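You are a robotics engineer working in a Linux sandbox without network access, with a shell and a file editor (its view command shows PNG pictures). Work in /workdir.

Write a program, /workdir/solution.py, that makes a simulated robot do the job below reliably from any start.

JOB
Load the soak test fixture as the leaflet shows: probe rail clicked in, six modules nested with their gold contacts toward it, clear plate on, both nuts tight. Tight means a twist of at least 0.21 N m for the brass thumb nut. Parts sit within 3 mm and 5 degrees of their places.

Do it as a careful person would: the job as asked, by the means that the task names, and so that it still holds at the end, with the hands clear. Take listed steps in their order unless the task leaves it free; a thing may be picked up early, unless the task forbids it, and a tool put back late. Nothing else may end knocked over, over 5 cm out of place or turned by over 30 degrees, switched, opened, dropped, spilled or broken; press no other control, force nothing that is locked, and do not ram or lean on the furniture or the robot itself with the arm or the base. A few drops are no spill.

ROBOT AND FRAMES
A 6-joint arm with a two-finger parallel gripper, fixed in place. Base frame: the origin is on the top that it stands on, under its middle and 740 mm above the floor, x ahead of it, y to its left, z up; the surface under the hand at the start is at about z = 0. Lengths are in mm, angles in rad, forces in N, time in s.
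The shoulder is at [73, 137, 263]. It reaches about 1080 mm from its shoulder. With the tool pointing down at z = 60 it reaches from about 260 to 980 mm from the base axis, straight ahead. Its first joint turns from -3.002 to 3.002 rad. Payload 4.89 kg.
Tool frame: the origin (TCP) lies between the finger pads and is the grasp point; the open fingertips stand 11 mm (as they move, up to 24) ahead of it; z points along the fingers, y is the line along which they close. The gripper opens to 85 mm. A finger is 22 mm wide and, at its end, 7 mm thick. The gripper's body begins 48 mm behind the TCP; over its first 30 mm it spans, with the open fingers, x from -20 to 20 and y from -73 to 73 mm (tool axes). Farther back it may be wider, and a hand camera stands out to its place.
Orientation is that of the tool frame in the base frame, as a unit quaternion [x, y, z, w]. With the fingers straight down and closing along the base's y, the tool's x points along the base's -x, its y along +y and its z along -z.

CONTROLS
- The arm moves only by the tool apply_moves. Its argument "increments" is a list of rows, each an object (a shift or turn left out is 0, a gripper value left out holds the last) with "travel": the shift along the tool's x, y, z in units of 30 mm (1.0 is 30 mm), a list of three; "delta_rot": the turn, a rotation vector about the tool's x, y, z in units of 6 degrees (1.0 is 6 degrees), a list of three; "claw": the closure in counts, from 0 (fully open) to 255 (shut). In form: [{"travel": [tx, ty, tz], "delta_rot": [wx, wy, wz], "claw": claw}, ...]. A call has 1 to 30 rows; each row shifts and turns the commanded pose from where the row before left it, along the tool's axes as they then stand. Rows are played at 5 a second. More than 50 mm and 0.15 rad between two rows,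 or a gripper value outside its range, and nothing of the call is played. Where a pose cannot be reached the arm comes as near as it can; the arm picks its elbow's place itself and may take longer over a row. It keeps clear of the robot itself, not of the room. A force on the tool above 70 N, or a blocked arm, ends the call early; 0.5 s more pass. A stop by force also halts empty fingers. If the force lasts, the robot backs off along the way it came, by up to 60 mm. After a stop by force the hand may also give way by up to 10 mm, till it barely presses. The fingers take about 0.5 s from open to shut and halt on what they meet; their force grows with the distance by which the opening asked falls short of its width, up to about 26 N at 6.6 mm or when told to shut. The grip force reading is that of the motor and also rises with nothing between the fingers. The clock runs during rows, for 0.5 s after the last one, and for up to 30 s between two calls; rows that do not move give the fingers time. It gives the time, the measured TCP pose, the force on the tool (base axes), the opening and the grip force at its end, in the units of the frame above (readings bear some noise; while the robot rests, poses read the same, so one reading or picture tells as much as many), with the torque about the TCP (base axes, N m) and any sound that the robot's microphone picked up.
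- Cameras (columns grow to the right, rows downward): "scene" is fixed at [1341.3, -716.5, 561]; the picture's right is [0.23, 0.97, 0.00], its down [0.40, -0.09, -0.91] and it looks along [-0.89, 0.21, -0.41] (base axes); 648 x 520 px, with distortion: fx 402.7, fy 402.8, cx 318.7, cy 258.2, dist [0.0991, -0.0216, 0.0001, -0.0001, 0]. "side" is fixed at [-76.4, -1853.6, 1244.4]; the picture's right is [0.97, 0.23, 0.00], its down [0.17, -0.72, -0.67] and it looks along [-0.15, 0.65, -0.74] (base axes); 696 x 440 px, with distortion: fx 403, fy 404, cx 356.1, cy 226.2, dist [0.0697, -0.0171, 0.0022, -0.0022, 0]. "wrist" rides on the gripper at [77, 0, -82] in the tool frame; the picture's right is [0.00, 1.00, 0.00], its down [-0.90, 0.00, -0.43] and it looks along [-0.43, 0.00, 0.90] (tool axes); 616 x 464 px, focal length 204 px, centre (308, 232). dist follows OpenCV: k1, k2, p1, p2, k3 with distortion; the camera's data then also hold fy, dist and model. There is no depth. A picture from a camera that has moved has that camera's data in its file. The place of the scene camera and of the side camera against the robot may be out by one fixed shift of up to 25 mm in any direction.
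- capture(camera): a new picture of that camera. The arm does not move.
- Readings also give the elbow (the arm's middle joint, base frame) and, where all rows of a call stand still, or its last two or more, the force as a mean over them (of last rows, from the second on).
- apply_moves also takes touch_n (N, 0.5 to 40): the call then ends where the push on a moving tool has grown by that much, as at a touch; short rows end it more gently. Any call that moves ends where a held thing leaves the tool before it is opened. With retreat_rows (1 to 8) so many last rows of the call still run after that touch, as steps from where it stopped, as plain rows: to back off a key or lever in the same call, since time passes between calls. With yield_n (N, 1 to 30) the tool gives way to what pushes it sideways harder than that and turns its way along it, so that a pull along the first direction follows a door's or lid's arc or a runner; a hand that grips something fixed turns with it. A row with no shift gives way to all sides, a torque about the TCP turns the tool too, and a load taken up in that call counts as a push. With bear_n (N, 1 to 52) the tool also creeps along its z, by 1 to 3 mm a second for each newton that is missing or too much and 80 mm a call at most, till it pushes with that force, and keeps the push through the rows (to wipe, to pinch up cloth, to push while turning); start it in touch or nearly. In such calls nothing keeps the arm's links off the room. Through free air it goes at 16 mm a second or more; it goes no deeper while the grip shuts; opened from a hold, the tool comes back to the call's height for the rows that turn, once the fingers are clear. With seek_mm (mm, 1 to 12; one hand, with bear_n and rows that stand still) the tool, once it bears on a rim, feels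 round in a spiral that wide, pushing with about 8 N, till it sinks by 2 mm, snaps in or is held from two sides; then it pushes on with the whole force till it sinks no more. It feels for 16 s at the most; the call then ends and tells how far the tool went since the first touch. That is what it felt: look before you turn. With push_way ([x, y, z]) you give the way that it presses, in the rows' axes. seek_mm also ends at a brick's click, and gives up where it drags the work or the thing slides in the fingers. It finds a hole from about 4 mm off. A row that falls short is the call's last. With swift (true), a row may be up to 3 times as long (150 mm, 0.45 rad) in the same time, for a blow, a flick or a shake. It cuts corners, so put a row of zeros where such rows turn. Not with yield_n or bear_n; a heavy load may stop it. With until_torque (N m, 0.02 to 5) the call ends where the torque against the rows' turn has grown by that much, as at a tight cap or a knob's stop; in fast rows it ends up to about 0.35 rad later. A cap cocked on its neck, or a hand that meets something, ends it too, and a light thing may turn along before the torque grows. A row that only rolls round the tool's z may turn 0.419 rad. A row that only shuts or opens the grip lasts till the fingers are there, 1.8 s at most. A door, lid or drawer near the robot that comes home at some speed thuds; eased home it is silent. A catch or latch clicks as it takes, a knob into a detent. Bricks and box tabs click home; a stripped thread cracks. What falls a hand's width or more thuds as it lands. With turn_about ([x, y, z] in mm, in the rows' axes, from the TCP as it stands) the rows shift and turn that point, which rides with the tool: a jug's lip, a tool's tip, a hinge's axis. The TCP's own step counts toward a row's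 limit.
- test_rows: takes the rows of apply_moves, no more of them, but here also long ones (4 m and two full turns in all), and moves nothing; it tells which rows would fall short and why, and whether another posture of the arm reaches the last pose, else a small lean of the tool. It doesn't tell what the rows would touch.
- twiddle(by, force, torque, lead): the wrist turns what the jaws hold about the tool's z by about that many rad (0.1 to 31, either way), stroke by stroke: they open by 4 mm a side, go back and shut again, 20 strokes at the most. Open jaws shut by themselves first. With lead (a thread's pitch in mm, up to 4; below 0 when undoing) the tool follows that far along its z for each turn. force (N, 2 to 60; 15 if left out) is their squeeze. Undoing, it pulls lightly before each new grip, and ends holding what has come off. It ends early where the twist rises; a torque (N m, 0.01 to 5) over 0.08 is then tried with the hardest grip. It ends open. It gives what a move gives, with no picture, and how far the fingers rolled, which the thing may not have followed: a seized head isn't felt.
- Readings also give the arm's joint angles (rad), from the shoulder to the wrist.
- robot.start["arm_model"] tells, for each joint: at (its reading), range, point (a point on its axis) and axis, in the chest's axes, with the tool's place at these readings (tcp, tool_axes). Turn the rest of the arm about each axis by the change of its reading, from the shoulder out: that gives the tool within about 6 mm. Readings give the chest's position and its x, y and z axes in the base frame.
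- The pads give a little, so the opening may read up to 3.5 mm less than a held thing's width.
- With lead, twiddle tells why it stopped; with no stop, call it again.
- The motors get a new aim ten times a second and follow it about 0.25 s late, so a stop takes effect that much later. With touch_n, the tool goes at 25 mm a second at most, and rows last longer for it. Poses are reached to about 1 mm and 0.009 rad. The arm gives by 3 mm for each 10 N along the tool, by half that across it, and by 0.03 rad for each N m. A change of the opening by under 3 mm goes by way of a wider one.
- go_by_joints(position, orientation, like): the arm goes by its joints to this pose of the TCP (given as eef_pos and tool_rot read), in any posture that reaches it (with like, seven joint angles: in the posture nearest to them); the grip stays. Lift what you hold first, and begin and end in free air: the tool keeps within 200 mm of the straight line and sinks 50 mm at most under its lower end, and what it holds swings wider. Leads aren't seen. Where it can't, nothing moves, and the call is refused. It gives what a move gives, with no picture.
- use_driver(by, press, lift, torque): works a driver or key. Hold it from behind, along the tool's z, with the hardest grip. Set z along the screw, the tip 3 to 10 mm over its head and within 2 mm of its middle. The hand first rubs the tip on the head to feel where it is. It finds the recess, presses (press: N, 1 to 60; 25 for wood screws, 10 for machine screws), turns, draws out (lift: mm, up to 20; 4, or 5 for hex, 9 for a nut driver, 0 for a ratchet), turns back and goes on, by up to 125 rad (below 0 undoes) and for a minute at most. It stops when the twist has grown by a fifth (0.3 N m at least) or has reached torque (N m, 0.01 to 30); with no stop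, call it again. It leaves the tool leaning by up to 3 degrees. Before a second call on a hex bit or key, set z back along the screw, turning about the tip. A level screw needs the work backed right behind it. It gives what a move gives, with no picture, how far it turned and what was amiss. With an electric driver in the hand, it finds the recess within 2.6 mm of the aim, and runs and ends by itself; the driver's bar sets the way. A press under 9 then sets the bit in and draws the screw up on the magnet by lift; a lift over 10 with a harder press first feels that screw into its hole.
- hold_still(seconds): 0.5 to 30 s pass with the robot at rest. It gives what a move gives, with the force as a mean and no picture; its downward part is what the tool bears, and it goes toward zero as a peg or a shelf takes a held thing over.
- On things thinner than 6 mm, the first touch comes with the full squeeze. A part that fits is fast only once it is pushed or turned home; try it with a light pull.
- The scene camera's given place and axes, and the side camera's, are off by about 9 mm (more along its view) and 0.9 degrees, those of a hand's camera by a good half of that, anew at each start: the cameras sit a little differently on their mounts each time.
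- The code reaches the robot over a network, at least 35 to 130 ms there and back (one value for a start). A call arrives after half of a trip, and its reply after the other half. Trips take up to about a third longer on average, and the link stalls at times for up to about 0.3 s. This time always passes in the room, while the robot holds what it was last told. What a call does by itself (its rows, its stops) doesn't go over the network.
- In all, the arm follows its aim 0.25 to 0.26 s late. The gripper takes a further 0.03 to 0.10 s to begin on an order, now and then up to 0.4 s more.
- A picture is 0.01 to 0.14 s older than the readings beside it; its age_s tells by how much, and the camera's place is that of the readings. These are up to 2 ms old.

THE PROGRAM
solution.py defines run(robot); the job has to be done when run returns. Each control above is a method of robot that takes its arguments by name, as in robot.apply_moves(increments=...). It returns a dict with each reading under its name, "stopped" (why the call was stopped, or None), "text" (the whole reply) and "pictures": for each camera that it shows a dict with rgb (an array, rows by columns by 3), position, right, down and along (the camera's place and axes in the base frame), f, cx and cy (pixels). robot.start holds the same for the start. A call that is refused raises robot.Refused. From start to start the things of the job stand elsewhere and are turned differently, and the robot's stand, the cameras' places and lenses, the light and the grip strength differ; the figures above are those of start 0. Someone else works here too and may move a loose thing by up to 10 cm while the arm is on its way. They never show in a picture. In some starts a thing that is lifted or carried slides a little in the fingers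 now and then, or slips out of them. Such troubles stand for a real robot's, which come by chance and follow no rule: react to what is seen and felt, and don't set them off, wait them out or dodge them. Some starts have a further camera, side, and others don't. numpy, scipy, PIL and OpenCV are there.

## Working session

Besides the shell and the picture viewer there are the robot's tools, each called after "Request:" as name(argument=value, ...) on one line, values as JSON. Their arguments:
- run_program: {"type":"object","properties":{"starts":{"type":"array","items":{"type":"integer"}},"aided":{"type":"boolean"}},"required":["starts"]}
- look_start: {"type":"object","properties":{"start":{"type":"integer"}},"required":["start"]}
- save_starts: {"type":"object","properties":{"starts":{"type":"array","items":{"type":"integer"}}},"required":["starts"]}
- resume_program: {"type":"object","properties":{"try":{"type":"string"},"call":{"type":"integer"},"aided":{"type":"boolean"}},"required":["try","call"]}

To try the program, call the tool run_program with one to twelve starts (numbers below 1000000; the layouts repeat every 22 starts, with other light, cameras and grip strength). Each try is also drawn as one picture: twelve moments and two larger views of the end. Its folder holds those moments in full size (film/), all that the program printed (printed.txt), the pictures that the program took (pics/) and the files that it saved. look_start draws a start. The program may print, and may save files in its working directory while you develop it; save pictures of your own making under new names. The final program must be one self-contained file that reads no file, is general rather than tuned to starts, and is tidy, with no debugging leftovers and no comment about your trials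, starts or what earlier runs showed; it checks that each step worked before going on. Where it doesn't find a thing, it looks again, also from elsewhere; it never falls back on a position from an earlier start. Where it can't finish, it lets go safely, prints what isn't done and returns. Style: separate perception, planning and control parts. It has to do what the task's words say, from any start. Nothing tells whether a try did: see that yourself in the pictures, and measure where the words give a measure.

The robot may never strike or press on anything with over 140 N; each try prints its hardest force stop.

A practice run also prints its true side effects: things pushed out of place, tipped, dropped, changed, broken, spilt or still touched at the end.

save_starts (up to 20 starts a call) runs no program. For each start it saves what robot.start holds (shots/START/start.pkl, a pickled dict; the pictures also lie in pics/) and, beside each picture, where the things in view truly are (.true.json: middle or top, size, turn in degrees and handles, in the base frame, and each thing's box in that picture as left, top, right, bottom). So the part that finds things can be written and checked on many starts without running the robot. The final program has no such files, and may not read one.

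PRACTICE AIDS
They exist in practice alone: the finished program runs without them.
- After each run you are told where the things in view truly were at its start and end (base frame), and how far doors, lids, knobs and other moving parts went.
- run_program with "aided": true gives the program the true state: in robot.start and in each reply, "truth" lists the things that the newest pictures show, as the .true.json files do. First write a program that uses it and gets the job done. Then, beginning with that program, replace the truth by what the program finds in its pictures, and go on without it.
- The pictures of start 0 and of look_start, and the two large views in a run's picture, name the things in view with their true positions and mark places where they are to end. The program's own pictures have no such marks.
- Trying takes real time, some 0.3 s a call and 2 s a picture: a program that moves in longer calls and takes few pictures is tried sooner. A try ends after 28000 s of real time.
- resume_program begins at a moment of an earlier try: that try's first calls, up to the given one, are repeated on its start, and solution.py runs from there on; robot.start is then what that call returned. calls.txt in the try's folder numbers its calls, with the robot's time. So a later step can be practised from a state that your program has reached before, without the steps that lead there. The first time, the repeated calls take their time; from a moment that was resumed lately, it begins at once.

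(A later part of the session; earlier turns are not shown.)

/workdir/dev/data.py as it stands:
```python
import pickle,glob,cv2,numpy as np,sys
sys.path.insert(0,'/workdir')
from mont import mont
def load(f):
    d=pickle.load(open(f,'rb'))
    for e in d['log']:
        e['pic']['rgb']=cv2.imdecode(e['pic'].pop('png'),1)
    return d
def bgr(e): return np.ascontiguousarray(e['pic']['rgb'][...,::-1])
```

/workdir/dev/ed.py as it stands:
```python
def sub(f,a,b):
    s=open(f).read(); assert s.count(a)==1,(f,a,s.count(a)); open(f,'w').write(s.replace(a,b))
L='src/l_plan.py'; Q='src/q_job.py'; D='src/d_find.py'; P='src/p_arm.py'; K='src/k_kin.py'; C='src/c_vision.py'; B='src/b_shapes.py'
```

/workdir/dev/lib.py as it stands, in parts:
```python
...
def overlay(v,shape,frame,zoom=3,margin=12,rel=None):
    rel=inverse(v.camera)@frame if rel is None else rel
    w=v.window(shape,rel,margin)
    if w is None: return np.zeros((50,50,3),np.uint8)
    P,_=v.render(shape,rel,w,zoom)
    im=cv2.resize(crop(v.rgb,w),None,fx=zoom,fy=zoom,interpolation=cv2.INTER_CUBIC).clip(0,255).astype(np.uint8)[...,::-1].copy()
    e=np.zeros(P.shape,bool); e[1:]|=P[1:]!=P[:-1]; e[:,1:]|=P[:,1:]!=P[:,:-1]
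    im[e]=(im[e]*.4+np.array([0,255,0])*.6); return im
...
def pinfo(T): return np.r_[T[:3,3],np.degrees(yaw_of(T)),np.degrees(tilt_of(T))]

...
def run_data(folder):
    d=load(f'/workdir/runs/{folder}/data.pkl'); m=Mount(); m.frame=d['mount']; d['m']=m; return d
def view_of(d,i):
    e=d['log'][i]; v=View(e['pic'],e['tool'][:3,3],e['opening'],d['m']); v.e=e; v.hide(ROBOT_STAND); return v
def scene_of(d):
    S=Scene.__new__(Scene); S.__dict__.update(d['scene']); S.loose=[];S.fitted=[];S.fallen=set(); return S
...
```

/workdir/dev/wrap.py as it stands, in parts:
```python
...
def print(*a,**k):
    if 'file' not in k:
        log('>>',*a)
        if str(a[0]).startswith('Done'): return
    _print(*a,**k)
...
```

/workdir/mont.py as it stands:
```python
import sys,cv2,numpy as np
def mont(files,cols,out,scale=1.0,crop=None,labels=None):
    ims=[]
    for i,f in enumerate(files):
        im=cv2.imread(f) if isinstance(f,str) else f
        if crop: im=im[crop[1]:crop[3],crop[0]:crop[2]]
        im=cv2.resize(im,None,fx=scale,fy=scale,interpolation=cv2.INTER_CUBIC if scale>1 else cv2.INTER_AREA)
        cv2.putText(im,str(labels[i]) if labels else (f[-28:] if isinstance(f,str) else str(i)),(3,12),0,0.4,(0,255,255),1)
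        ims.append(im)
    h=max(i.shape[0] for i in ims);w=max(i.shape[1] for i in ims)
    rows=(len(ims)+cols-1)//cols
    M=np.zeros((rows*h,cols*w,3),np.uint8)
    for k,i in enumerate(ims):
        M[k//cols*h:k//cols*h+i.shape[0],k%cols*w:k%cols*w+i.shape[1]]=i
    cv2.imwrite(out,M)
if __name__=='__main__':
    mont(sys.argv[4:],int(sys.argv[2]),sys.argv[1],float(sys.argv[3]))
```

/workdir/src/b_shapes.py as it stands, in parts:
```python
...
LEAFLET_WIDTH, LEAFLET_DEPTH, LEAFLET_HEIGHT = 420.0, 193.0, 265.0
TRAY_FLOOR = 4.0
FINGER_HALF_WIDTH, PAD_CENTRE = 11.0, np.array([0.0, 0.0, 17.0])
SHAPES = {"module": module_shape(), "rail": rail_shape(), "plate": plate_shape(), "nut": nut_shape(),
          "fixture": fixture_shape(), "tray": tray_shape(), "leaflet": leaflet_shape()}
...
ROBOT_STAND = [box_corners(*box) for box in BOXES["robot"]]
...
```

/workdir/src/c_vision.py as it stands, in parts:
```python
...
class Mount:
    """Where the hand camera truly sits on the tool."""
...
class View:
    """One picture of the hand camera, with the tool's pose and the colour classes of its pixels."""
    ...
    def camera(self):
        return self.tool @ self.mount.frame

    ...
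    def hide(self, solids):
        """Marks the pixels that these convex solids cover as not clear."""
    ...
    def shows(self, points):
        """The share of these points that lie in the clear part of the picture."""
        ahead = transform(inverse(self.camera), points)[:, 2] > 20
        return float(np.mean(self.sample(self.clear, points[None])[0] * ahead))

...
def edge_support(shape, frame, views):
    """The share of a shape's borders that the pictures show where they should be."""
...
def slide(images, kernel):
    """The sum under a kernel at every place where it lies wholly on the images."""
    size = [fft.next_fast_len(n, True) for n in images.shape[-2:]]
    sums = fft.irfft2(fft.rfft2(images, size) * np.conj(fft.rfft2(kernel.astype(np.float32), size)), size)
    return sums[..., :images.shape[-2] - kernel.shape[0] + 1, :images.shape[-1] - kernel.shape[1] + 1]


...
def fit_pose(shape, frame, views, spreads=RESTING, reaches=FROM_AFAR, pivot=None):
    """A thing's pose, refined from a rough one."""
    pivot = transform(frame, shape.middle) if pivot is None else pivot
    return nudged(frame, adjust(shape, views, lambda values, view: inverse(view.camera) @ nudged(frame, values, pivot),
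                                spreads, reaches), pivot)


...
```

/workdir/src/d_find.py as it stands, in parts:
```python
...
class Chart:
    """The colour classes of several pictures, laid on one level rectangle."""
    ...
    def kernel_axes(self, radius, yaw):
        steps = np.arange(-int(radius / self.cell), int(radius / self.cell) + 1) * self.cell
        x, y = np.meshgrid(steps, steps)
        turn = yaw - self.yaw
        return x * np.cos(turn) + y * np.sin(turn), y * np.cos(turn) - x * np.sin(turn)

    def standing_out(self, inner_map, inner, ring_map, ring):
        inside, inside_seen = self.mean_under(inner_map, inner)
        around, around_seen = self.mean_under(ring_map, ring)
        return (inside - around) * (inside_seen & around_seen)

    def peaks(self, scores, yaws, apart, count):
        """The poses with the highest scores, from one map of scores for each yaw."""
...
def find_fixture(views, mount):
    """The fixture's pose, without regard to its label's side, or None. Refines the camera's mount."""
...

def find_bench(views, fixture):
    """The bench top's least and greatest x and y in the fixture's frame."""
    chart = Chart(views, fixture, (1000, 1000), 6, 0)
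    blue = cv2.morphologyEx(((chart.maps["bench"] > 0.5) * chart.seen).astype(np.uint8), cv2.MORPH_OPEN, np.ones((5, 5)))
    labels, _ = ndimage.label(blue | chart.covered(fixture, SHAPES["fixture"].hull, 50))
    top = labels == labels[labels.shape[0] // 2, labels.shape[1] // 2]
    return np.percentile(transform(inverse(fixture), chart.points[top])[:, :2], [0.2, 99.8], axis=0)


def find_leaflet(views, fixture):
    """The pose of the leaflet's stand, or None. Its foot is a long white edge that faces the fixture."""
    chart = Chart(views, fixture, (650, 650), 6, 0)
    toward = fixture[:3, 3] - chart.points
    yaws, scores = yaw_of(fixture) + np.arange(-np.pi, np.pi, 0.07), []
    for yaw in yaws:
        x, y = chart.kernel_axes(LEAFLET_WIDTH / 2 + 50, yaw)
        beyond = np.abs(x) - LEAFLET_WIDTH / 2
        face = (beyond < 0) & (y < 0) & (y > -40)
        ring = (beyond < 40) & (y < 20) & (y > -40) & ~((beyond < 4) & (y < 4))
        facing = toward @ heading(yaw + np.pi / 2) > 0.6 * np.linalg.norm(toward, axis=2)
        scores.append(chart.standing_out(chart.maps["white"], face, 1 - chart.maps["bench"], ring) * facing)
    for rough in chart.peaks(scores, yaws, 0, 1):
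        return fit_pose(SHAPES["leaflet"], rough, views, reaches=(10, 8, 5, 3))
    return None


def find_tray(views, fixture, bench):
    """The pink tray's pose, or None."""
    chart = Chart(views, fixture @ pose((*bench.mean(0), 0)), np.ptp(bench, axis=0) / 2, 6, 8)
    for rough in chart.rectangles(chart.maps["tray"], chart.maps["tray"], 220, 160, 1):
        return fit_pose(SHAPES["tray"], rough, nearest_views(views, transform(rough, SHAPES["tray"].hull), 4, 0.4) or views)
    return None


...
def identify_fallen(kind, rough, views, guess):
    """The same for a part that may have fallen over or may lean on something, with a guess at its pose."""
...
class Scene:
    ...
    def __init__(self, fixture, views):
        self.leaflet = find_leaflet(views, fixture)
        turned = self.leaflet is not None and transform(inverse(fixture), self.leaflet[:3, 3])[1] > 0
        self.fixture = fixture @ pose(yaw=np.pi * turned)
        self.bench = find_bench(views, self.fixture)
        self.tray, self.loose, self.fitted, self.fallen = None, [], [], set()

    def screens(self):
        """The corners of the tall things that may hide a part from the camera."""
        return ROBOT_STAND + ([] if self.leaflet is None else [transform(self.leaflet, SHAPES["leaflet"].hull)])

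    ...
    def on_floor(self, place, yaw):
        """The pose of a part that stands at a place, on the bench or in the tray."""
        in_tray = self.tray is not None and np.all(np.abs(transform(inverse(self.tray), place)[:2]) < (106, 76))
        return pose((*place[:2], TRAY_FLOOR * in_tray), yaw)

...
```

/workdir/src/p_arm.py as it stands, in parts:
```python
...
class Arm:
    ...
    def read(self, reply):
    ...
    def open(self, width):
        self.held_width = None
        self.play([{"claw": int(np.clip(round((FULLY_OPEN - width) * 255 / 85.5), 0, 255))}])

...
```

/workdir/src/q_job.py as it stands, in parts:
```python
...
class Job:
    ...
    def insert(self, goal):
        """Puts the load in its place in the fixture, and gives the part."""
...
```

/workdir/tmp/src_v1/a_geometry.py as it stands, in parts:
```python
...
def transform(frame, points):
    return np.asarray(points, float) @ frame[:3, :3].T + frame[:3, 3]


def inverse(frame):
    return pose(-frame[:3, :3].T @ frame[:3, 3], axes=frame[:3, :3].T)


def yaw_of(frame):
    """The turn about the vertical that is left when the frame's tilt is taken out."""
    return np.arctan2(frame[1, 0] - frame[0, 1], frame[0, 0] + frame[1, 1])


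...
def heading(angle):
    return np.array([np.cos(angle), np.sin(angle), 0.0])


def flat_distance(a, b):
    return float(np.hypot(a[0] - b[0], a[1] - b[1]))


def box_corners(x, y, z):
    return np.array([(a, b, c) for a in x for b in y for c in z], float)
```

View /workdir/tmp/m.png

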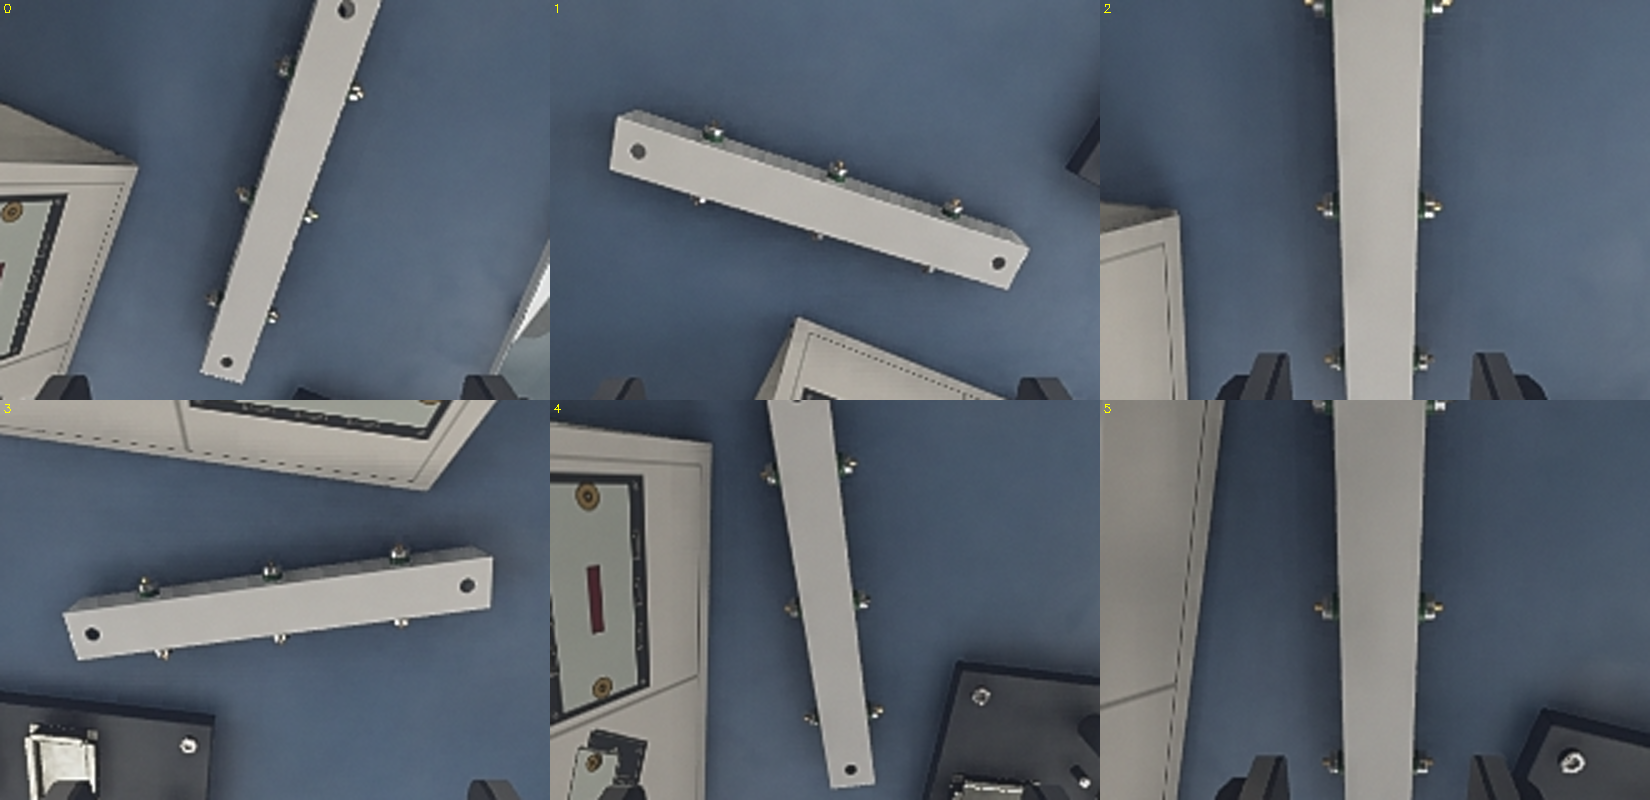

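```bash
cd /workdir; grep -h "CHOOSE nut.*tilt 1[0-9][0-9]" runs/*/log.txt | head -3; sed -n '/found/p' runs/030_start38/log.txt; sed -n '/\[629/,/module 5/p' runs/030_start38/log.txt | cut -c1-260; grep -B1 -A3 "slipped" runs/030_start46/log.txt | cut -c1-200;  cat > tmp/a.py <<'E'
import sys; sys.path.insert(0,'/workdir/dev')
from lib import *
d=run_data('030_start38'); ims=[]; last=None
for i,e in enumerate(d['log']):
    t=[(u['centre'],u['tilt']) for u in e['truth'] if 'module' in u['name'] and flat_distance(u['centre'],(450,-440))<50]
    if t and t!=last: print(i,e['t'],e['tag'],t); last=t
for i in (48,49,65,66,112,113,114):
    v=view_of(d,i); ims.append(v.rgb[...,::-1].astype(np.uint8))
mont(ims[:1]+ims[2:],3,'/workdir/tmp/m.png')
E
python tmp/a.py
```

```text
[78|16] found p[ 169. -305.] r[ 294. -449.] n[713. -88.] n[663. -33.] m[ 465. -436.] m[ 713. -437.] m[ 584. -405.] m[ 360. -377.] m[512. -25.]
[629|65]    ! the held thing left the tool; the commanded pose   [323.3, -381.3, 106.1] 0.0  
[629|65] >> Trying again: the part slipped out of the fingers.
[639|68]   fallen
[689|74] CHOOSE module [ 830.7 -359.5    4.   131.6    0. ] final lean [0. 0.] open 44.0  TRUTH d[-0.2  0.5  0. ] dyaw -0.4 tilt 0
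[714|75]   hover shows 1.00 sup 0.61 [-0.  -0.4  0.2] 
[721|75]   grip 24.7 36.6 F [-0.2 -0.1  0.1] 
[733|76]   held change [-0.2  0.  -0.7] [-0.   0.5  0. ] o 24.7  TRUTH d[-0.4  0.1  0.9] dyaw -0.3 tilt 0
[741|76]   push 6 went -13.7 True F [ 0.5  0.4 -0.2]
[741|76]   seat True [ 0.8 -0.1  0.7  0.2  0.1 -0.2]
[752|78]   confirm True sup 0.65 [-0.1 -0.1  1.7 -0.3  2.  -0.4] goal  TRUTH d[-0.9  0.5  0. ] dyaw -0.1 tilt 0
[752|78] >> Done: module 5.
[562|67]    ! the held thing left the tool; the commanded pose   [363.3, -274.5, 124.7] 0.0  
[562|67] >> Trying again: the part slipped out of the fingers.
[572|70]   fallen
[585|72] CHOOSE nut [ 755.6 -469.8    0.     9.7    0. ] final lean [0. 0.] open 48.0  TRUTH d[0.6 0.2 0. ] dyaw 0.0 tilt 0
[590|73]   hover shows 1.00 sup 0.62 [-0.1 -0.5 -0.1] 
0 8.0 ['survey', 'look_round'] [([466.0, -435.0, 14.0], 0)]
65 631.7 ['find_fallen'] [([439.0, -455.0, 15.0], 90)]
```

View /workdir/tmp/m.png

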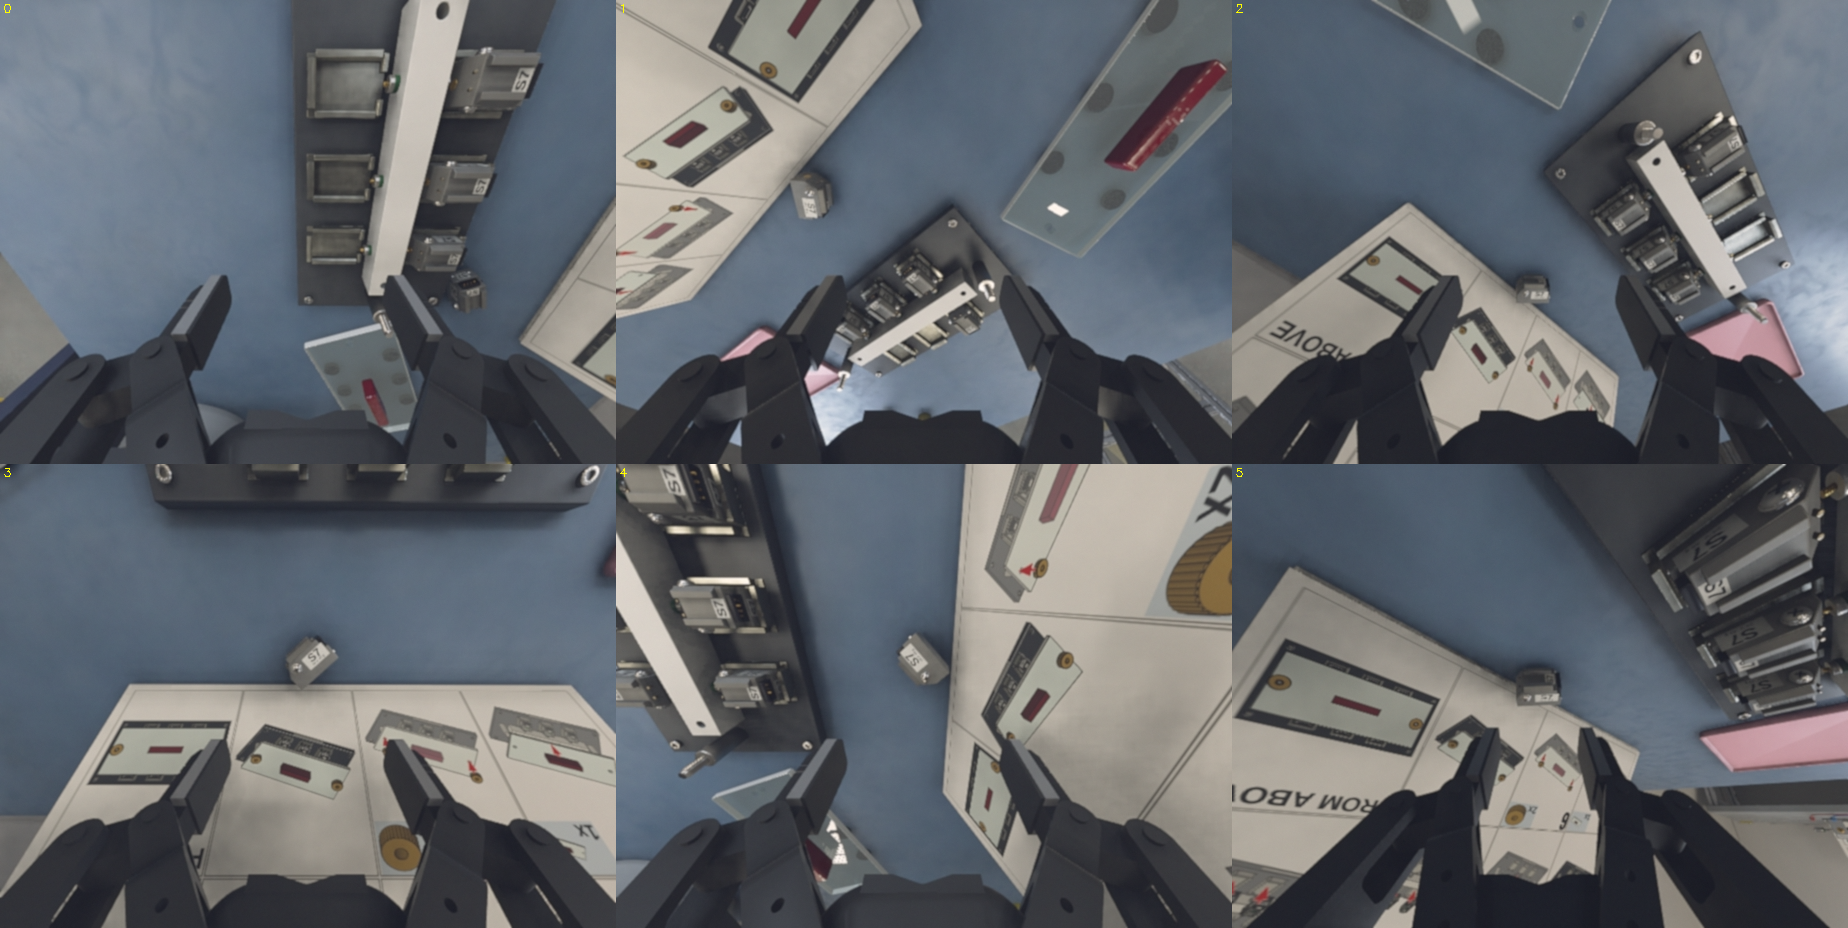

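```bash
cd /workdir; sed -n '135,$p' src/c_vision.py; grep -A4 "^TONES" src/b_shapes.py; cat dev/tf.py tmp/bf.py
```

```text
            a, b, c = (normals[i] / offsets[i]).astype(np.float32)
            near = a * rays[0][x0:x1] + (b * rays[1][y0:y1, None] + c)
            shown = near > nearness[y0:y1, x0:x1]
            for (px, py), (ex, ey) in zip(polygon.tolist(), (edges * sense).tolist()):
                shown &= ex * (ys - py) >= ey * (xs - px)
            patches[y0:y1, x0:x1][shown] = shape.patch_of[i]
            np.copyto(nearness[y0:y1, x0:x1], near, where=shown)
        return patches, nearness


def crop(image, window):
    (x, y), (width, height) = window
    return image[y:y + height, x:x + width]


def shrink(image, window):
    return cv2.resize(image, tuple(int(n) for n in window[1]), interpolation=cv2.INTER_AREA)


def find_edges(shape, relative, view, reach):
    """Where the picture shows the borders of a shape's materials, looked for within `reach` pixels.

    Gives the shape's points, the pixels found, the borders' normals in the picture and weights."""
    window, scale = view.window(shape, relative, 4), 2
    if window is None:
        return np.zeros((0, 3)), np.zeros((0, 2)), np.zeros((0, 2)), np.zeros(0)
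    patches, nearness = view.render(shape, relative, window, scale)
    points = transform(relative, shape.marks)
    at = view.pixels(points)
    along = view.pixels(points + shape.tangents @ relative[:3, :3].T) - at
    along /= np.linalg.norm(along, axis=1, keepdims=True) + 1e-9
    across = along[:, ::-1] * [1, -1]
    across *= np.sign(np.sum(across * (at - view.pixels(transform(relative, shape.inward))), axis=1))[:, None]

    def beside(image, offset):
        spot = np.floor((at + across * offset - window[0] + 0.5) * scale).astype(int)
        x, y = np.clip(spot, 0, window[1] * scale - 1).T
        return image[y, x]

    own, other = shape.patch_of[shape.face_of], beside(patches, 0.8)
    facing = np.sum((shape.normals @ relative[:3, :3].T)[shape.face_of] * points, axis=1) < 0
    usable = facing & (beside(patches, -0.6) == own) & (beside(patches, -1.8) == own) & (beside(patches, 1.8) == other)
    usable &= (shape.materials[own] != shape.materials[other]) & (beside(nearness, 0.8) * (points[:, 2] - 1.5) < 1)
    usable &= (shape.materials[own] != "clutter") & (shape.materials[other] != "clutter")
    usable &= np.all((at > 3) & (at < view.size - 4), axis=1)
    for offset in (-reach - 1.5, reach + 1.5):
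        x, y = np.clip(at + offset * across, 0, view.size - 1).astype(int).T
        usable &= view.clear[y, x] > 0
    if not usable.any():
        return np.zeros((0, 3)), np.zeros((0, 2)), np.zeros((0, 2)), np.zeros(0)
    at, along, across = at[usable], along[usable], across[usable]
    contrast = (shape.tones[other] - shape.tones[own])[usable, None]

    offsets = np.arange(-reach - 1.5, reach + 1.51, 0.25)
    line = (at[:, None] + offsets[:, None] * across[:, None]).astype(np.float32)
    profile = sum(cv2.remap(view.rgb, line + (k * along[:, None]).astype(np.float32), None, cv2.INTER_CUBIC)
                  for k in (-0.8, 0, 0.8)) / 3
    change, offsets = profile[:, 6:] - profile[:, :-6], offsets[3:-3]
    strength = np.linalg.norm(change, axis=2) * ((np.abs(contrast) < 0.18) | (change.sum(axis=2) * contrast > 0))
    peaks = strength * (strength >= ndimage.maximum_filter1d(strength, 5, axis=1)) * (np.abs(offsets) <= reach)
    best = np.argmax(np.sqrt(peaks) * np.exp(-0.5 * (offsets / reach) ** 2), axis=1)
    height = peaks[np.arange(len(best)), best]
    crest = np.maximum(strength - 0.7 * height[:, None], 0) * (np.abs(offsets - offsets[best, None]) <= 1.0)
    found = at + across * ((crest @ offsets) / (crest.sum(axis=1) + 1e-9))[:, None]
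    return shape.marks[usable], found, across, ramp(height, 6, 25)


def edge_support(shape, frame, views):
    """The share of a shape's borders that the pictures show where they should be."""
    hits = []
    for view in views:
        marks, found, across, trust = find_edges(shape, inverse(view.camera) @ frame, view, 3)
        hits += list(trust * (np.abs(np.sum((view.project(transform(frame, marks)) - found) * across, axis=1)) < 0.9))
    return sum(hits) / (len(hits) + 10)


def slide(images, kernel):
    """The sum under a kernel at every place where it lies wholly on the images."""
    size = [fft.next_fast_len(n, True) for n in images.shape[-2:]]
    sums = fft.irfft2(fft.rfft2(images, size) * np.conj(fft.rfft2(kernel.astype(np.float32), size)), size)
    return sums[..., :images.shape[-2] - kernel.shape[0] + 1, :images.shape[-1] - kernel.shape[1] + 1]


def correlate(image, template, weight, floor):
    """Weighted normalised correlation at every shift; contrast below `floor` counts for little."""
    weight = weight / (weight.sum() + 1e-6)
    template = template - np.sum(weight * template)
    image = image - image.mean()
    (mean, square), product = slide(np.stack([image, image * image]), weight), slide(image, weight * template)
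    return product / np.sqrt((np.maximum(square - mean ** 2, 0) + floor ** 2) * np.sum(weight * template ** 2) + 1e-9)


def likeness(shape, frame, view, shifts, detail):
    """How much a picture looks like the shape, for a grid of shifts in the room; None if it isn't in view.

    `detail` is the weight of the pattern on the shape against that of its outline."""
    relative, middle = inverse(view.camera) @ frame, transform(frame, shape.middle)
    window = view.window(shape, relative, 4)
    if window is None or window[0].min() == 0 or np.any(window[0] + window[1] == view.size):
        return None
    if crop(view.clear, window).mean() < 0.9:
        return None
    patches, _ = view.render(shape, relative, window, 2)
    cover, tones = (smooth(shrink(image, window), 0.7) for image in ((patches > 0).astype(np.float32), shape.tones[patches]))
    moves = view.project(middle + shifts) - view.project(middle)
    slack = int(np.abs(moves).max()) + 1
    size, centre = tuple(int(n) for n in window[1] + 2 * slack), tuple(float(n) for n in window[0] + (window[1] - 1) / 2)
    pattern = correlate(cv2.getRectSubPix(view.grey, size, centre), tones, ramp(cover, 0.6, 1), 4)
    outline = correlate(cv2.getRectSubPix(view.maps["solid"], size, centre), cover, np.ones_like(cover), 0.1)
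    both = (detail * pattern + (1 - detail) * outline).astype(np.float32)
    return cv2.remap(both, (moves + slack).astype(np.float32), None, cv2.INTER_LINEAR)


def best_shift(shape, frame, views, reach, detail=0.5):
    """The likeness over all views, and the pose, at the best level shift within reach."""
    steps = np.arange(-reach, reach + 0.5)
    shifts = np.dstack([*np.meshgrid(steps, steps), np.zeros((len(steps),) * 2)])
    maps = [image for image in (likeness(shape, frame, view, shifts, detail) for view in views) if image is not None]
    if not maps:
        return 0.0, frame
    mean = np.mean(maps, axis=0)
    spot = np.unravel_index(np.argmax(mean), mean.shape)
    return float(mean[spot]), shifted(frame, shifts[spot])


def adjust(shape, views, relative_pose, spreads, reaches):
    """The values, about zero and with these spreads, for which relative_pose(values, view) fits all views."""
    spreads = np.asarray(spreads, float)
    free = np.flatnonzero(spreads)

    def values_of(scaled):
        values = np.zeros(len(spreads))
        values[free] = scaled * spreads[free]
        return values

    def misses(scaled):
        return np.concatenate([np.sum((view.pixels(transform(relative_pose(values_of(scaled), view), marks)) - found)
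                                      * across, axis=1) for view, (marks, found, across, _) in zip(views, edges)])

    scaled = np.zeros(len(free))
    for reach in reaches:
        edges = [find_edges(shape, relative_pose(values_of(scaled), view), view, reach) for view in views]
        trust = np.concatenate([edge[3] for edge in edges])
        miss = misses(scaled)
        slopes = np.array([misses(scaled + step) - miss for step in np.eye(len(free)) * 1e-4]).T / 1e-4
        step = np.zeros(len(free))
        for tolerance in reach * np.array([1, 0.7, 0.5, 0.35, 0.3, 0.25, 0.25, 0.25]):
            weight = trust / (tolerance ** 2 + (miss + slopes @ step) ** 2) / 8
            step = -np.linalg.solve(slopes.T * weight @ slopes + np.eye(len(free)), slopes.T @ (weight * miss) + scaled)
        scaled = scaled + step
    return values_of(scaled)


def nudged(frame, values, pivot):
    """The frame shifted by values[:3] and turned by values[3:] about a pivot."""
    turn = rotation(values[3:6])
    return pose(pivot - turn @ pivot + values[:3], axes=turn) @ frame


RESTING = (20, 20, 0, 0, 0, 0.3)
ANYHOW = (20, 20, 8, 0.3, 0.3, 0.3)
FROM_AFAR = (6, 4, 2.5, 1.5, 1.5)
FROM_NEAR = (2.5, 1.5, 1.5)


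def fit_pose(shape, frame, views, spreads=RESTING, reaches=FROM_AFAR, pivot=None):
    """A thing's pose, refined from a rough one."""
    pivot = transform(frame, shape.middle) if pivot is None else pivot
    return nudged(frame, adjust(shape, views, lambda values, view: inverse(view.camera) @ nudged(frame, values, pivot),
                                spreads, reaches), pivot)


def calibrate(fixture, views, mount, reaches):
    """Refines the camera's mount in place and gives the fixture's pose, from views all round it."""
    def mounted(values):
        return CAMERA_ON_TOOL @ nudged(error, values[6:], np.zeros(3))

    def relative_pose(values, view):
        return inverse(view.tool @ mounted(values)) @ nudged(fixture, values, fixture[:3, 3])

    error = inverse(CAMERA_ON_TOOL) @ mount.frame
    values = adjust(SHAPES["fixture"], views, relative_pose, RESTING + (5, 5, 8, 0.02, 0.02, 0.02), reaches)
    mount.frame = mounted(values)
    return nudged(fixture, values, fixture[:3, 3])

TONES = {"steel": 0.42, "fin": 0.5, "label": 0.95, "print": 0.62, "black": 0.1, "screw": 0.7, "gold": 0.55,
         "white": 0.9, "hole": 0.15, "red": 0.3, "glass": 0.5, "rim": 0.8, "foam": 0.4, "deck": 0.2, "clutter": 0.4,
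         "tray": 0.5, "background": 0.45}


from lib import *
import pickle
def fallen_cases(folders):
    cases=[]
    for f in folders:
        d=run_data(f); st={}
        for i,e in enumerate(d['log']):
            for t in e['truth']:
                if 'module' in t['name'] and t.get('tilt',0)>10 and e['opening']>80:
                    dist=np.linalg.norm((e['tool']@CAMERA_ON_TOOL)[:3,3]-t['centre'])
                    if dist<250: st.setdefault((tuple(t['centre']),t['tilt'],t['yaw']),[]).append(i)
        for k,ids in st.items():
            V=[view_of(d,i) for i in ids[:7]]
            V=[v for v in V if v.shows(np.array(k[0])+box_corners(*[(-20,20)]*3))>.99]
            if len(V)>=2: cases.append((f,k,V,scene_of(d)))
    return cases
if __name__=='__main__':
    ims=[]
    for f,k,V,S in fallen_cases(sys.argv[1:]):
        print(len(ims),f,k,len(V))
        V=sorted(V,key=lambda v:np.linalg.norm(v.camera[:3,3]-k[0]))
        for v in (V[0],V[1],V[-1]):
            c=v.project(np.array(k[0])); r=34*v.focal/transform(inverse(v.camera),k[0])[2]
            ims.append(cv2.resize(cv2.getRectSubPix(v.rgb,(int(2*r),)*2,tuple(map(float,c))),(220,220),interpolation=cv2.INTER_CUBIC).clip(0,255).astype(np.uint8)[...,::-1].copy())
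    mont(ims,6,'tmp/a.png')
import sys; sys.path.insert(0,'/workdir/dev')
from tf import *
from multiprocessing import Pool
sh=SHAPES['module']
C=fallen_cases(['024_start1','024_start11','024_start4','023_start10'])
def job(a):
    n,ids=a; f,k,V,S=C[n]; V=[V[i] for i in ids]; rough=S.on_floor(np.array(k[0])+[3,-3,0],0); t0=time.time()
    s,fr=identify_fallen('module',rough,V,rough)
    return f"{n}({k[1]}):{s:.2f}/{np.linalg.norm(transform(fr,sh.middle)-k[0]):.0f}/{abs(np.degrees(tilt_of(fr))-k[1]):.0f}"+(f' {time.time()-t0:.0f}s' if n==1 else '')
with Pool(2) as p:
    for ids in ([0,1],[0,1,2],[3,4],[2,3,4,5]): print(ids,' '.join(p.map(job,[(n,ids) for n,c in enumerate(C) if max(ids)<len(c[2])])),flush=True)
```

```bash
cd /workdir; ls runs/*/data.pkl | cut -d/ -f2 | tr '\n' ' '; cat > dev/sv.py <<'E'
from lib import *
import pickle,os
def survey_cases():
    seen={}
    for f in sorted(glob.glob('/workdir/runs/*/data.pkl')):
        name=f.split('/')[-2]; n=int(name[:3])
        if n<14 or n in (26,): continue
        seen[name.split('start')[1]]=name
    return list(seen.values())
def high_views(name):
    c=f'/workdir/tmp/hv_{name}.pkl'
    d=load(f'/workdir/runs/{name}/data.pkl'); m=Mount()
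    E=[e for e in d['log'] if e['tag']=='high' or 'look_round' in e['tag']]
    V=[View(e['pic'],e['tool'][:3,3],e['opening'],m) for e in E]
    for v in V: v.hide(ROBOT_STAND)
    if os.path.exists(c): F,m.frame=pickle.load(open(c,'rb'))
    else:
        F=find_fixture(V,m); pickle.dump((F,m.frame),open(c,'wb'))
    T=[u for e in d['log'] for u in e.get('truth',[]) if 'leaflet' in u['name']]+[u for u in d.get('truth',[]) if 'leaflet' in u['name']]
    return V,F,(T[0] if T else None)
E
cat > tmp/s1.py <<'E'
import sys; sys.path.insert(0,'/workdir/dev')
from sv import *
from multiprocessing import Pool
def job(name):
    views,fixture,T=high_views(name)
    if fixture is None: return name+' nofix'
    chart = Chart(views, fixture, (650, 650), 6, 0)
    toward = fixture[:3, 3] - chart.points
    yaws, scores = yaw_of(fixture) + np.arange(-np.pi, np.pi, 0.07), []
    for yaw in yaws:
        x, y = chart.kernel_axes(LEAFLET_WIDTH / 2 + 50, yaw)
        beyond = np.abs(x) - LEAFLET_WIDTH / 2
        face = (beyond < 0) & (y < 0) & (y > -40)
        ring = (beyond < 40) & (y < 20) & (y > -40) & ~((beyond < 4) & (y < 4))
        facing = toward @ heading(yaw + np.pi / 2) > 0.6 * np.linalg.norm(toward, axis=2)
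        scores.append(chart.standing_out(chart.maps["white"], face, 1 - chart.maps["bench"], ring) * facing)
    out=[]
    for rough in chart.peaks(scores, yaws, 120, 5):
        f=fit_pose(SHAPES["leaflet"], rough, views, reaches=(10, 8, 5, 3))
        err=flat_distance(transform(f,SHAPES['leaflet'].middle),T['centre']) if T else -1
        out.append(f"{edge_support(SHAPES['leaflet'],f,views):.2f}/{err:.0f}")
    loc=(transform(inverse(fixture),T['centre'])[:2].round() if T else '')
    return f"{name[4:]} {' '.join(out)} {loc} {find_bench(views,fixture).ravel().round()}"
with Pool(2) as p:
    for r in p.imap(job,survey_cases()): print(r,flush=True)
E
OMP_NUM_THREADS=1 timeout 570 python tmp/s1.py
```

```text
014_start29 014_start41 015_start22 015_start23 015_start24 015_start25 015_start26 015_start27 015_start28 015_start30 015_start31 015_start32 015_start33 015_start34 021_start2 021_start4 023_start0 023_start1 023_start10 023_start11 023_start15 023_start19 023_start3 023_start7 024_start1 024_start11 024_start15 024_start4 027_start44 027_start47 027_start48 027_start49 027_start50 027_start51 027_start52 027_start53 027_start54 027_start56 027_start57 027_start63 030_start36 030_start37 030_start38 030_start39 030_start40 030_start42 030_start43 030_start45 030_start46 030_start55 030_start73 030_start95 multiprocessing.pool.RemoteTraceback: 
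"""
Traceback (most recent call last):
  File "/workdir/tmp/s1.py", line 5, in job
    views,fixture,T=high_views(name)
                    ~~~~~~~~~~^^^^^^
  File "/workdir/dev/sv.py", line 19, in high_views
    T=[u for e in d['log'] for u in e.get('truth',[]) if 'leaflet' in u['name']]+[u for u in d.get('truth',[]) if 'leaflet' in u['name']]
                                                                      ~^^^^^^^^
TypeError: string indices must be integers, not 'str'
"""

The above exception was the direct cause of the following exception:

Traceback (most recent call last):
  File "/workdir/tmp/s1.py", line 25, in <module>
    for r in p.imap(job,survey_cases()): print(r,flush=True)
             ~~~~~~^^^^^^^^^^^^^^^^^^^^
TypeError: string indices must be integers, not 'str'
```

```bash
cd /workdir; sed -i "s/for u in e.get('truth',\[\]) if 'leaflet' in u\['name'\]\]/for u in e.get('truth',[]) if isinstance(u,dict) and 'leaflet' in u['name']]/" dev/sv.py; OMP_NUM_THREADS=1 timeout 570 python tmp/s1.py
```

```text
start29 0.84/6 0.57/116 0.64/110 0.39/243 0.58/211 [  11. -291.] [-604. -400.  608.  386.]
start41 0.44/3 0.34/122 0.29/97 0.11/210 [ 83. 311.] [-604. -394.  578.  410.]
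start22 0.48/1 0.13/120 0.18/796 0.27/97 0.19/813 [  -6. -310.] [-598. -406.  602.  386.]
start23 0.69/3 0.43/111 0.44/107 0.40/826 0.24/257 [  26. -308.] [-598. -406.  602.  386.]
start24 0.48/6 0.42/110 0.36/106 0.23/244 0.24/231 [   1. -303.] [-598. -406.  602.  386.]
start25 0.65/7 0.28/188 0.31/101 0.15/233 0.25/239 [  -9. -303.] [-598. -400.  602.  392.]
start26 0.49/5 0.35/107 0.14/821 0.19/794 0.18/162 [   0. -304.] [-598. -400.  602.  386.]
start27 0.51/7 0.38/105 0.27/187 0.04/627 0.30/829 [   1. -304.] [-592. -406.  602.  386.]
start28 0.67/4 0.45/109 0.39/106 0.44/800 0.26/238 [   4. -292.] [-598. -400.  602.  380.]
start30 0.58/6 0.42/109 0.40/104 0.33/818 0.36/796 [ -18. -303.] [-598. -406.  602.  386.]
start31 0.81/6 0.39/159 0.55/522 0.36/811 0.34/191 [   0. -303.] [-592. -400.  602.  386.]
start32 0.35/14 0.29/125 0.15/857 0.32/817 0.26/113 [  -6. -294.] [-598. -406.  608.  386.]
start33 0.72/15 0.42/122 0.13/84 0.21/230 0.48/288 [   8. -297.] [-592. -400.  602.  392.]
start34 0.54/4 0.40/113 0.34/100 0.32/835 0.31/800 [  58. -299.] [-598. -406.  602.  386.]
start2 0.69/9 0.58/108 0.44/112 0.38/808 0.33/232 [  -4. -304.] [-596. -388.  602.  386.]
start4 0.71/12 0.47/708 0.42/716 0.33/117 0.64/510 [  -7. -303.] [-598. -400.  602.  386.]
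start0 0.53/2 0.47/793 0.35/799 0.32/127 0.38/805 [  -7. -309.] [-610. -406.  596.  386.]
start1 0.54/2 0.33/103 0.34/109 0.19/836 0.20/806 [  23. -309.] [-598. -406.  602.  386.]
start10 0.70/8 0.32/106 0.31/112 0.25/237 0.12/234 [  -4. -291.] [-598. -406.  608.  392.]
start11 0.71/4 0.46/106 0.49/703 0.54/109 0.32/787 [  -0. -298.] [-598. -400.  602.  386.]
start15 0.62/4 0.36/129 0.32/105 0.34/726 0.23/230 [ -17. -305.] [-598. -400.  602.  386.]
start19 0.42/10 0.40/109 0.26/664 0.28/128 0.11/873 [ 81. 311.] [-604. -448.  704.  410.]
start3 0.43/8 0.16/113 0.40/146 0.09/268 0.14/277 [  -6. -302.] [-592. -400.  602.  386.]
start7 0.72/5 0.47/106 0.62/108 0.38/224 0.38/562 [   8. -292.] [-598. -400.  602.  386.]
start44 0.55/4 0.40/122 0.29/805 0.28/799 0.36/224 [  -6. -310.] [-598. -406.  596.  398.]
start47 0.81/9 0.48/128 0.46/702 0.47/107 0.30/708 [  -2. -303.] [-598. -400.  602.  386.]
start48 0.53/0 0.37/117 0.17/165 0.44/794 0.24/241 [  -1. -305.] [-598. -406.  602.  386.]
start49 0.81/7 0.49/161 0.12/81 0.14/256 0.48/301 [  -6. -301.] [-592. -400.  608.  392.]
start50 0.63/8 0.57/102 0.51/111 0.39/795 0.37/779 [   6. -293.] [-604. -405.  608.  386.]
start51 0.76/6 0.41/777 0.34/790 0.47/108 0.55/111 [  11. -292.] [-598. -400.  602.  386.]
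start52 0.47/2 0.40/110 0.39/107 0.35/789 0.29/802 [ -17. -303.] [-598. -406.  602.  386.]
start53 0.45/3 0.31/153 0.23/120 0.14/591 0.11/256 [  -0. -305.] [-598. -406.  596.  386.]
start54 0.55/5 0.33/168 0.25/111 0.15/240 0.07/215 [  -6. -292.] [-598. -400.  608.  386.]
start56 0.74/4 0.47/108 0.50/111 0.33/789 0.25/811 [  61. -297.] [-598. -400.  602.  386.]
start57 0.77/9 0.69/107 0.49/110 0.32/775 0.51/644 [  62. -285.] [-598. -400.  602.  386.]
start63 0.58/3 0.63/110 0.38/100 0.33/795 0.22/535 [ 82. 309.] [-598. -688.  788.  404.]
start36 0.40/805 0.58/1 0.21/789 0.38/124 0.18/795 [   3. -305.] [-598. -406.  242.  380.]
start37 0.45/2 0.34/121 0.24/116 0.29/224 0.09/778 [ -17. -306.] [-598. -406.  572.  386.]
start38 0.38/4 0.28/120 0.31/104 0.22/249 0.19/221 [   1. -304.] [-598. -406.  602.  386.]
start39 0.73/8 0.48/225 0.47/313 0.62/113 0.39/702 [  -1. -298.] [-598. -388.  602.  386.]
start40 0.55/2 0.36/106 0.37/107 0.27/630 0.37/807 [ -42. -299.] [-592. -400.  602.  386.]
start42 0.62/5 0.59/110 0.50/812 0.47/109 0.47/797 [  15. -311.] [-592. -400.  602.  386.]
start43 0.53/3 0.44/110 0.35/103 0.27/228 0.26/798 [  -0. -304.] [-598. -406.  602.  386.]
start45 0.81/7 0.31/181 0.45/677 0.37/679 0.10/190 [-25. 307.] [-604. -388.  368.  404.]
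start46 0.63/2 0.39/106 0.43/110 0.24/841 0.23/808 [  -1. -304.] [-598. -400.  602.  386.]
start55 0.48/2 0.36/110 0.30/102 0.20/724 0.23/239 [   2. -297.] [-598. -406.  608.  386.]
start73 0.61/2 0.43/109 0.56/105 0.37/235 0.11/141 [   8. -292.] [-598. -406.  602.  392.]
start95 0.79/5 0.53/109 0.56/108 0.29/141 0.21/114 [  10. -292.] [-598. -400.  602.  386.]
```

```bash
cd /workdir; python - <<'E'
exec(open('dev/ed.py').read())
s=open(D).read()
a=s.index('def find_bench'); b=s.index('def find_tray')
s=s[:a]+'''def find_bench(views, fixture):
    """The bench top's least and greatest x and y in the fixture's frame: where its outline holds the most blue."""
    chart = Chart(views, fixture, BENCH_SIZE / 2 + 300, 6, 0)
    outline = np.ones(np.round(BENCH_SIZE[::-1] / chart.cell).astype(int) + 1)
    blue = slide((chart.maps["bench"] - 0.1) * chart.seen, outline)
    middle = np.array(np.unravel_index(np.argmax(blue), blue.shape)[::-1]) * chart.cell - 300
    return middle + np.outer([-0.5, 0.5], BENCH_SIZE)


def find_leaflet(views, fixture, bench):
    """The pose of the leaflet's stand, or None. Its foot is a long white edge that faces the fixture."""
    chart = Chart(views, fixture, (650, 650), 6, 0)
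    toward, to_fixture = fixture[:3, 3] - chart.points, inverse(fixture)
    yaws, scores = yaw_of(fixture) + np.arange(-np.pi, np.pi, 0.07), []
    for yaw in yaws:
        x, y = chart.kernel_axes(LEAFLET_WIDTH / 2 + 50, yaw)
        beyond, front = np.abs(x) - LEAFLET_WIDTH / 2, heading(yaw + np.pi / 2)
        face = (beyond < 0) & (y < 0) & (y > -40)
        ring = (beyond < 40) & (y < 20) & (y > -40) & ~((beyond < 4) & (y < 4))
        back = transform(to_fixture, chart.points - LEAFLET_DEPTH * front)[..., :2]
        allowed = np.all((back > bench[0] - 50) & (back < bench[1] + 50), axis=2)
        allowed &= toward @ front > 0.6 * np.linalg.norm(toward, axis=2)
        scores.append(chart.standing_out(chart.maps["white"], face, 1 - chart.maps["bench"], ring) * allowed)
    DEBUG.append((chart, scores, yaws))
    for rough in chart.peaks(scores, yaws, 0, 1):
        return fit_pose(SHAPES["leaflet"], rough, views, reaches=(10, 8, 5, 3))
    return None


DEBUG = []
'''+s[b:]
open(D,'w').write(s)
sub(B,'TRAY_FLOOR = 4.0\n','TRAY_FLOOR, BENCH_SIZE = 4.0, np.array([1200.0, 800.0])\n')
E
cat > tmp/s1.py <<'E'
import sys; sys.path.insert(0,'/workdir/dev')
from sv import *
from multiprocessing import Pool
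def job(name):
    views,fixture,T=high_views(name)
    b=find_bench(views,fixture); f=find_leaflet(views,fixture,b); chart,scores,yaws=DEBUG.pop()
    sc=np.max(scores,axis=0); far=np.linalg.norm(chart.points[...,:2]-T['centre'][:2],axis=2)>300
    return f"{name[9:]}:{b.mean(0).round().astype(int)} {flat_distance(transform(f,SHAPES['leaflet'].middle),T['centre']):.0f} {sc[~far].max():.2f}/{sc[far].max():.2f} |"
with Pool(2) as p:
    for r in p.imap(job,survey_cases()): print(r,end=' ',flush=True)
E
OMP_NUM_THREADS=1 timeout 570 python tmp/s1.py
```

```text
29:[ 0 -6] 6 0.83/0.19 | 41:[-6 12] 3 0.60/0.15 | 22:[ 0 -6] 1 0.67/0.19 | 23:[ 0 -6] 3 0.80/0.20 | 24:[ 6 -6] 6 0.69/0.16 | 25:[ 0 -6] 7 0.78/0.23 | 26:[ 0 -6] 5 0.74/0.06 | 27:[ 6 -6] 7 0.70/0.12 | 28:[ 0 -6] 4 0.76/0.11 | 30:[ 0 -6] 6 0.71/0.16 | 31:[ 6 -6] 6 0.68/0.27 | 32:[ 0 -6] 14 0.72/0.14 | 33:[ 6 -6] 15 0.49/0.09 | 34:[ 0 -6] 4 0.72/0.16 | 2:[ 6 -6] 9 0.81/0.14 | 4:[ 0 -6] 12 0.74/0.13 | 0:[ 0 -6] 2 0.67/0.12 | 1:[ 0 -6] 2 0.73/0.17 | 10:[ 6 -6] 8 0.81/0.16 | 11:[ 0 -6] 4 0.77/0.15 | 15:[ 0 -6] 4 0.82/0.15 | 19:[-6  6] 10 0.68/0.21 | 3:[ 0 -6] 8 0.57/0.23 | 7:[ 0 -6] 5 0.77/0.22 | 44:[ 0 -6] 4 0.75/0.25 | 47:[ 0 -6] 9 0.71/0.13 | 48:[ 6 -6] 0 0.69/0.07 | 49:[ 6 -6] 7 0.79/0.14 | 50:[ 0 -6] 8 0.86/0.24 | 51:[  0 -12] 6 0.85/0.19 | 52:[ 0 -6] 2 0.76/0.16 | 53:[ 0 -6] 3 0.80/0.28 | 54:[ 6 -6] 5 0.81/0.23 | 56:[ 0 -6] 4 0.80/0.20 | 57:[ 0 -6] 9 0.79/0.18 | 63:[0 6] 3 0.78/0.19 | 36:[ 0 -6] 1 0.58/0.34 | 37:[ 0 -6] 2 0.64/0.27 | 38:[ 0 -6] 4 0.50/0.10 | 39:[ 0 -6] 8 0.72/0.44 | 40:[ 6 -6] 2 0.69/0.11 | 42:[ 6 -6] 5 0.79/0.19 | 43:[ 0 -6] 3 0.68/0.11 | 45:[ 0 12] 7 0.58/0.16 | 46:[ 6 -6] 2 0.77/0.17 | 55:[ 6 -6] 2 0.71/0.15 | 73:[ 0 -6] 2 0.74/0.17 | 95:[ 0 -6] 5 0.62/0.03 | 
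```

```bash
cd /workdir; python - <<'E'
exec(open('dev/ed.py').read())
sub(D,'    DEBUG.append((chart, scores, yaws))\n','')
sub(D,'DEBUG = []\n','')
sub(D,'''        self.leaflet = find_leaflet(views, fixture)
''','''        self.leaflet = find_leaflet(views, fixture, find_bench(views, fixture))
''')
E
cat > tmp/a.py <<'E'
import sys; sys.path.insert(0,'/workdir/dev')
from lib import *
d=run_data('030_start38'); S=scene_of(d); c=np.array([439,-455,15.]); sh=SHAPES['module']
print(pinfo(S.leaflet))
print([(i,e['tag'][-1][:4]) for i,e in enumerate(d['log']) if 105<i<116])
V=[view_of(d,i) for i in range(110,114)]
for v in V: v.hide(S.screens()); print(v.shows(c+box_corners(*[(-20,20)]*3)),v.shows(c+box_corners(*[(-12,12)]*3)),np.linalg.norm(v.camera[:3,3]-c))
V=[view_of(d,i) for i in range(110,114)]
rough=S.on_floor(c+[3,3,0],0); s,f=identify_fallen('module',rough,V,rough); print(s,pinfo(f),transform(f,sh.middle))
ims=[overlay(v,sh,f,5) for v in V]
for v in V: v.hide(S.screens())
s,f=identify_fallen('module',rough,V,rough); print(s,pinfo(f),transform(f,sh.middle))
ims+=[overlay(v,sh,f,5) for v in V]
mont(ims,4,'tmp/m.png')
E
python tmp/a.py
```

```text
[ 484.38 -482.      0.     -0.27    0.  ]
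[(106, 'swee'), (107, 'swee'), (108, 'swee'), (109, 'swee'), (110, 'insp'), (111, 'insp'), (112, 'insp'), (113, 'insp'), (114, 'pick'), (115, 'insp')]
1.0 1.0 175.53719200734838
0.75 1.0 176.77566257578187
0.75 0.76953125 177.67500620420552
0.75 1.0 174.30042246553703
1.5645077 [ 448.09 -465.08   15.48  -40.03   90.8 ] [ 438.61 -454.78   15.3 ]
1.5734572 [ 448.15 -465.05   15.44  -39.67   90.68] [ 438.64 -454.78   15.29]
```

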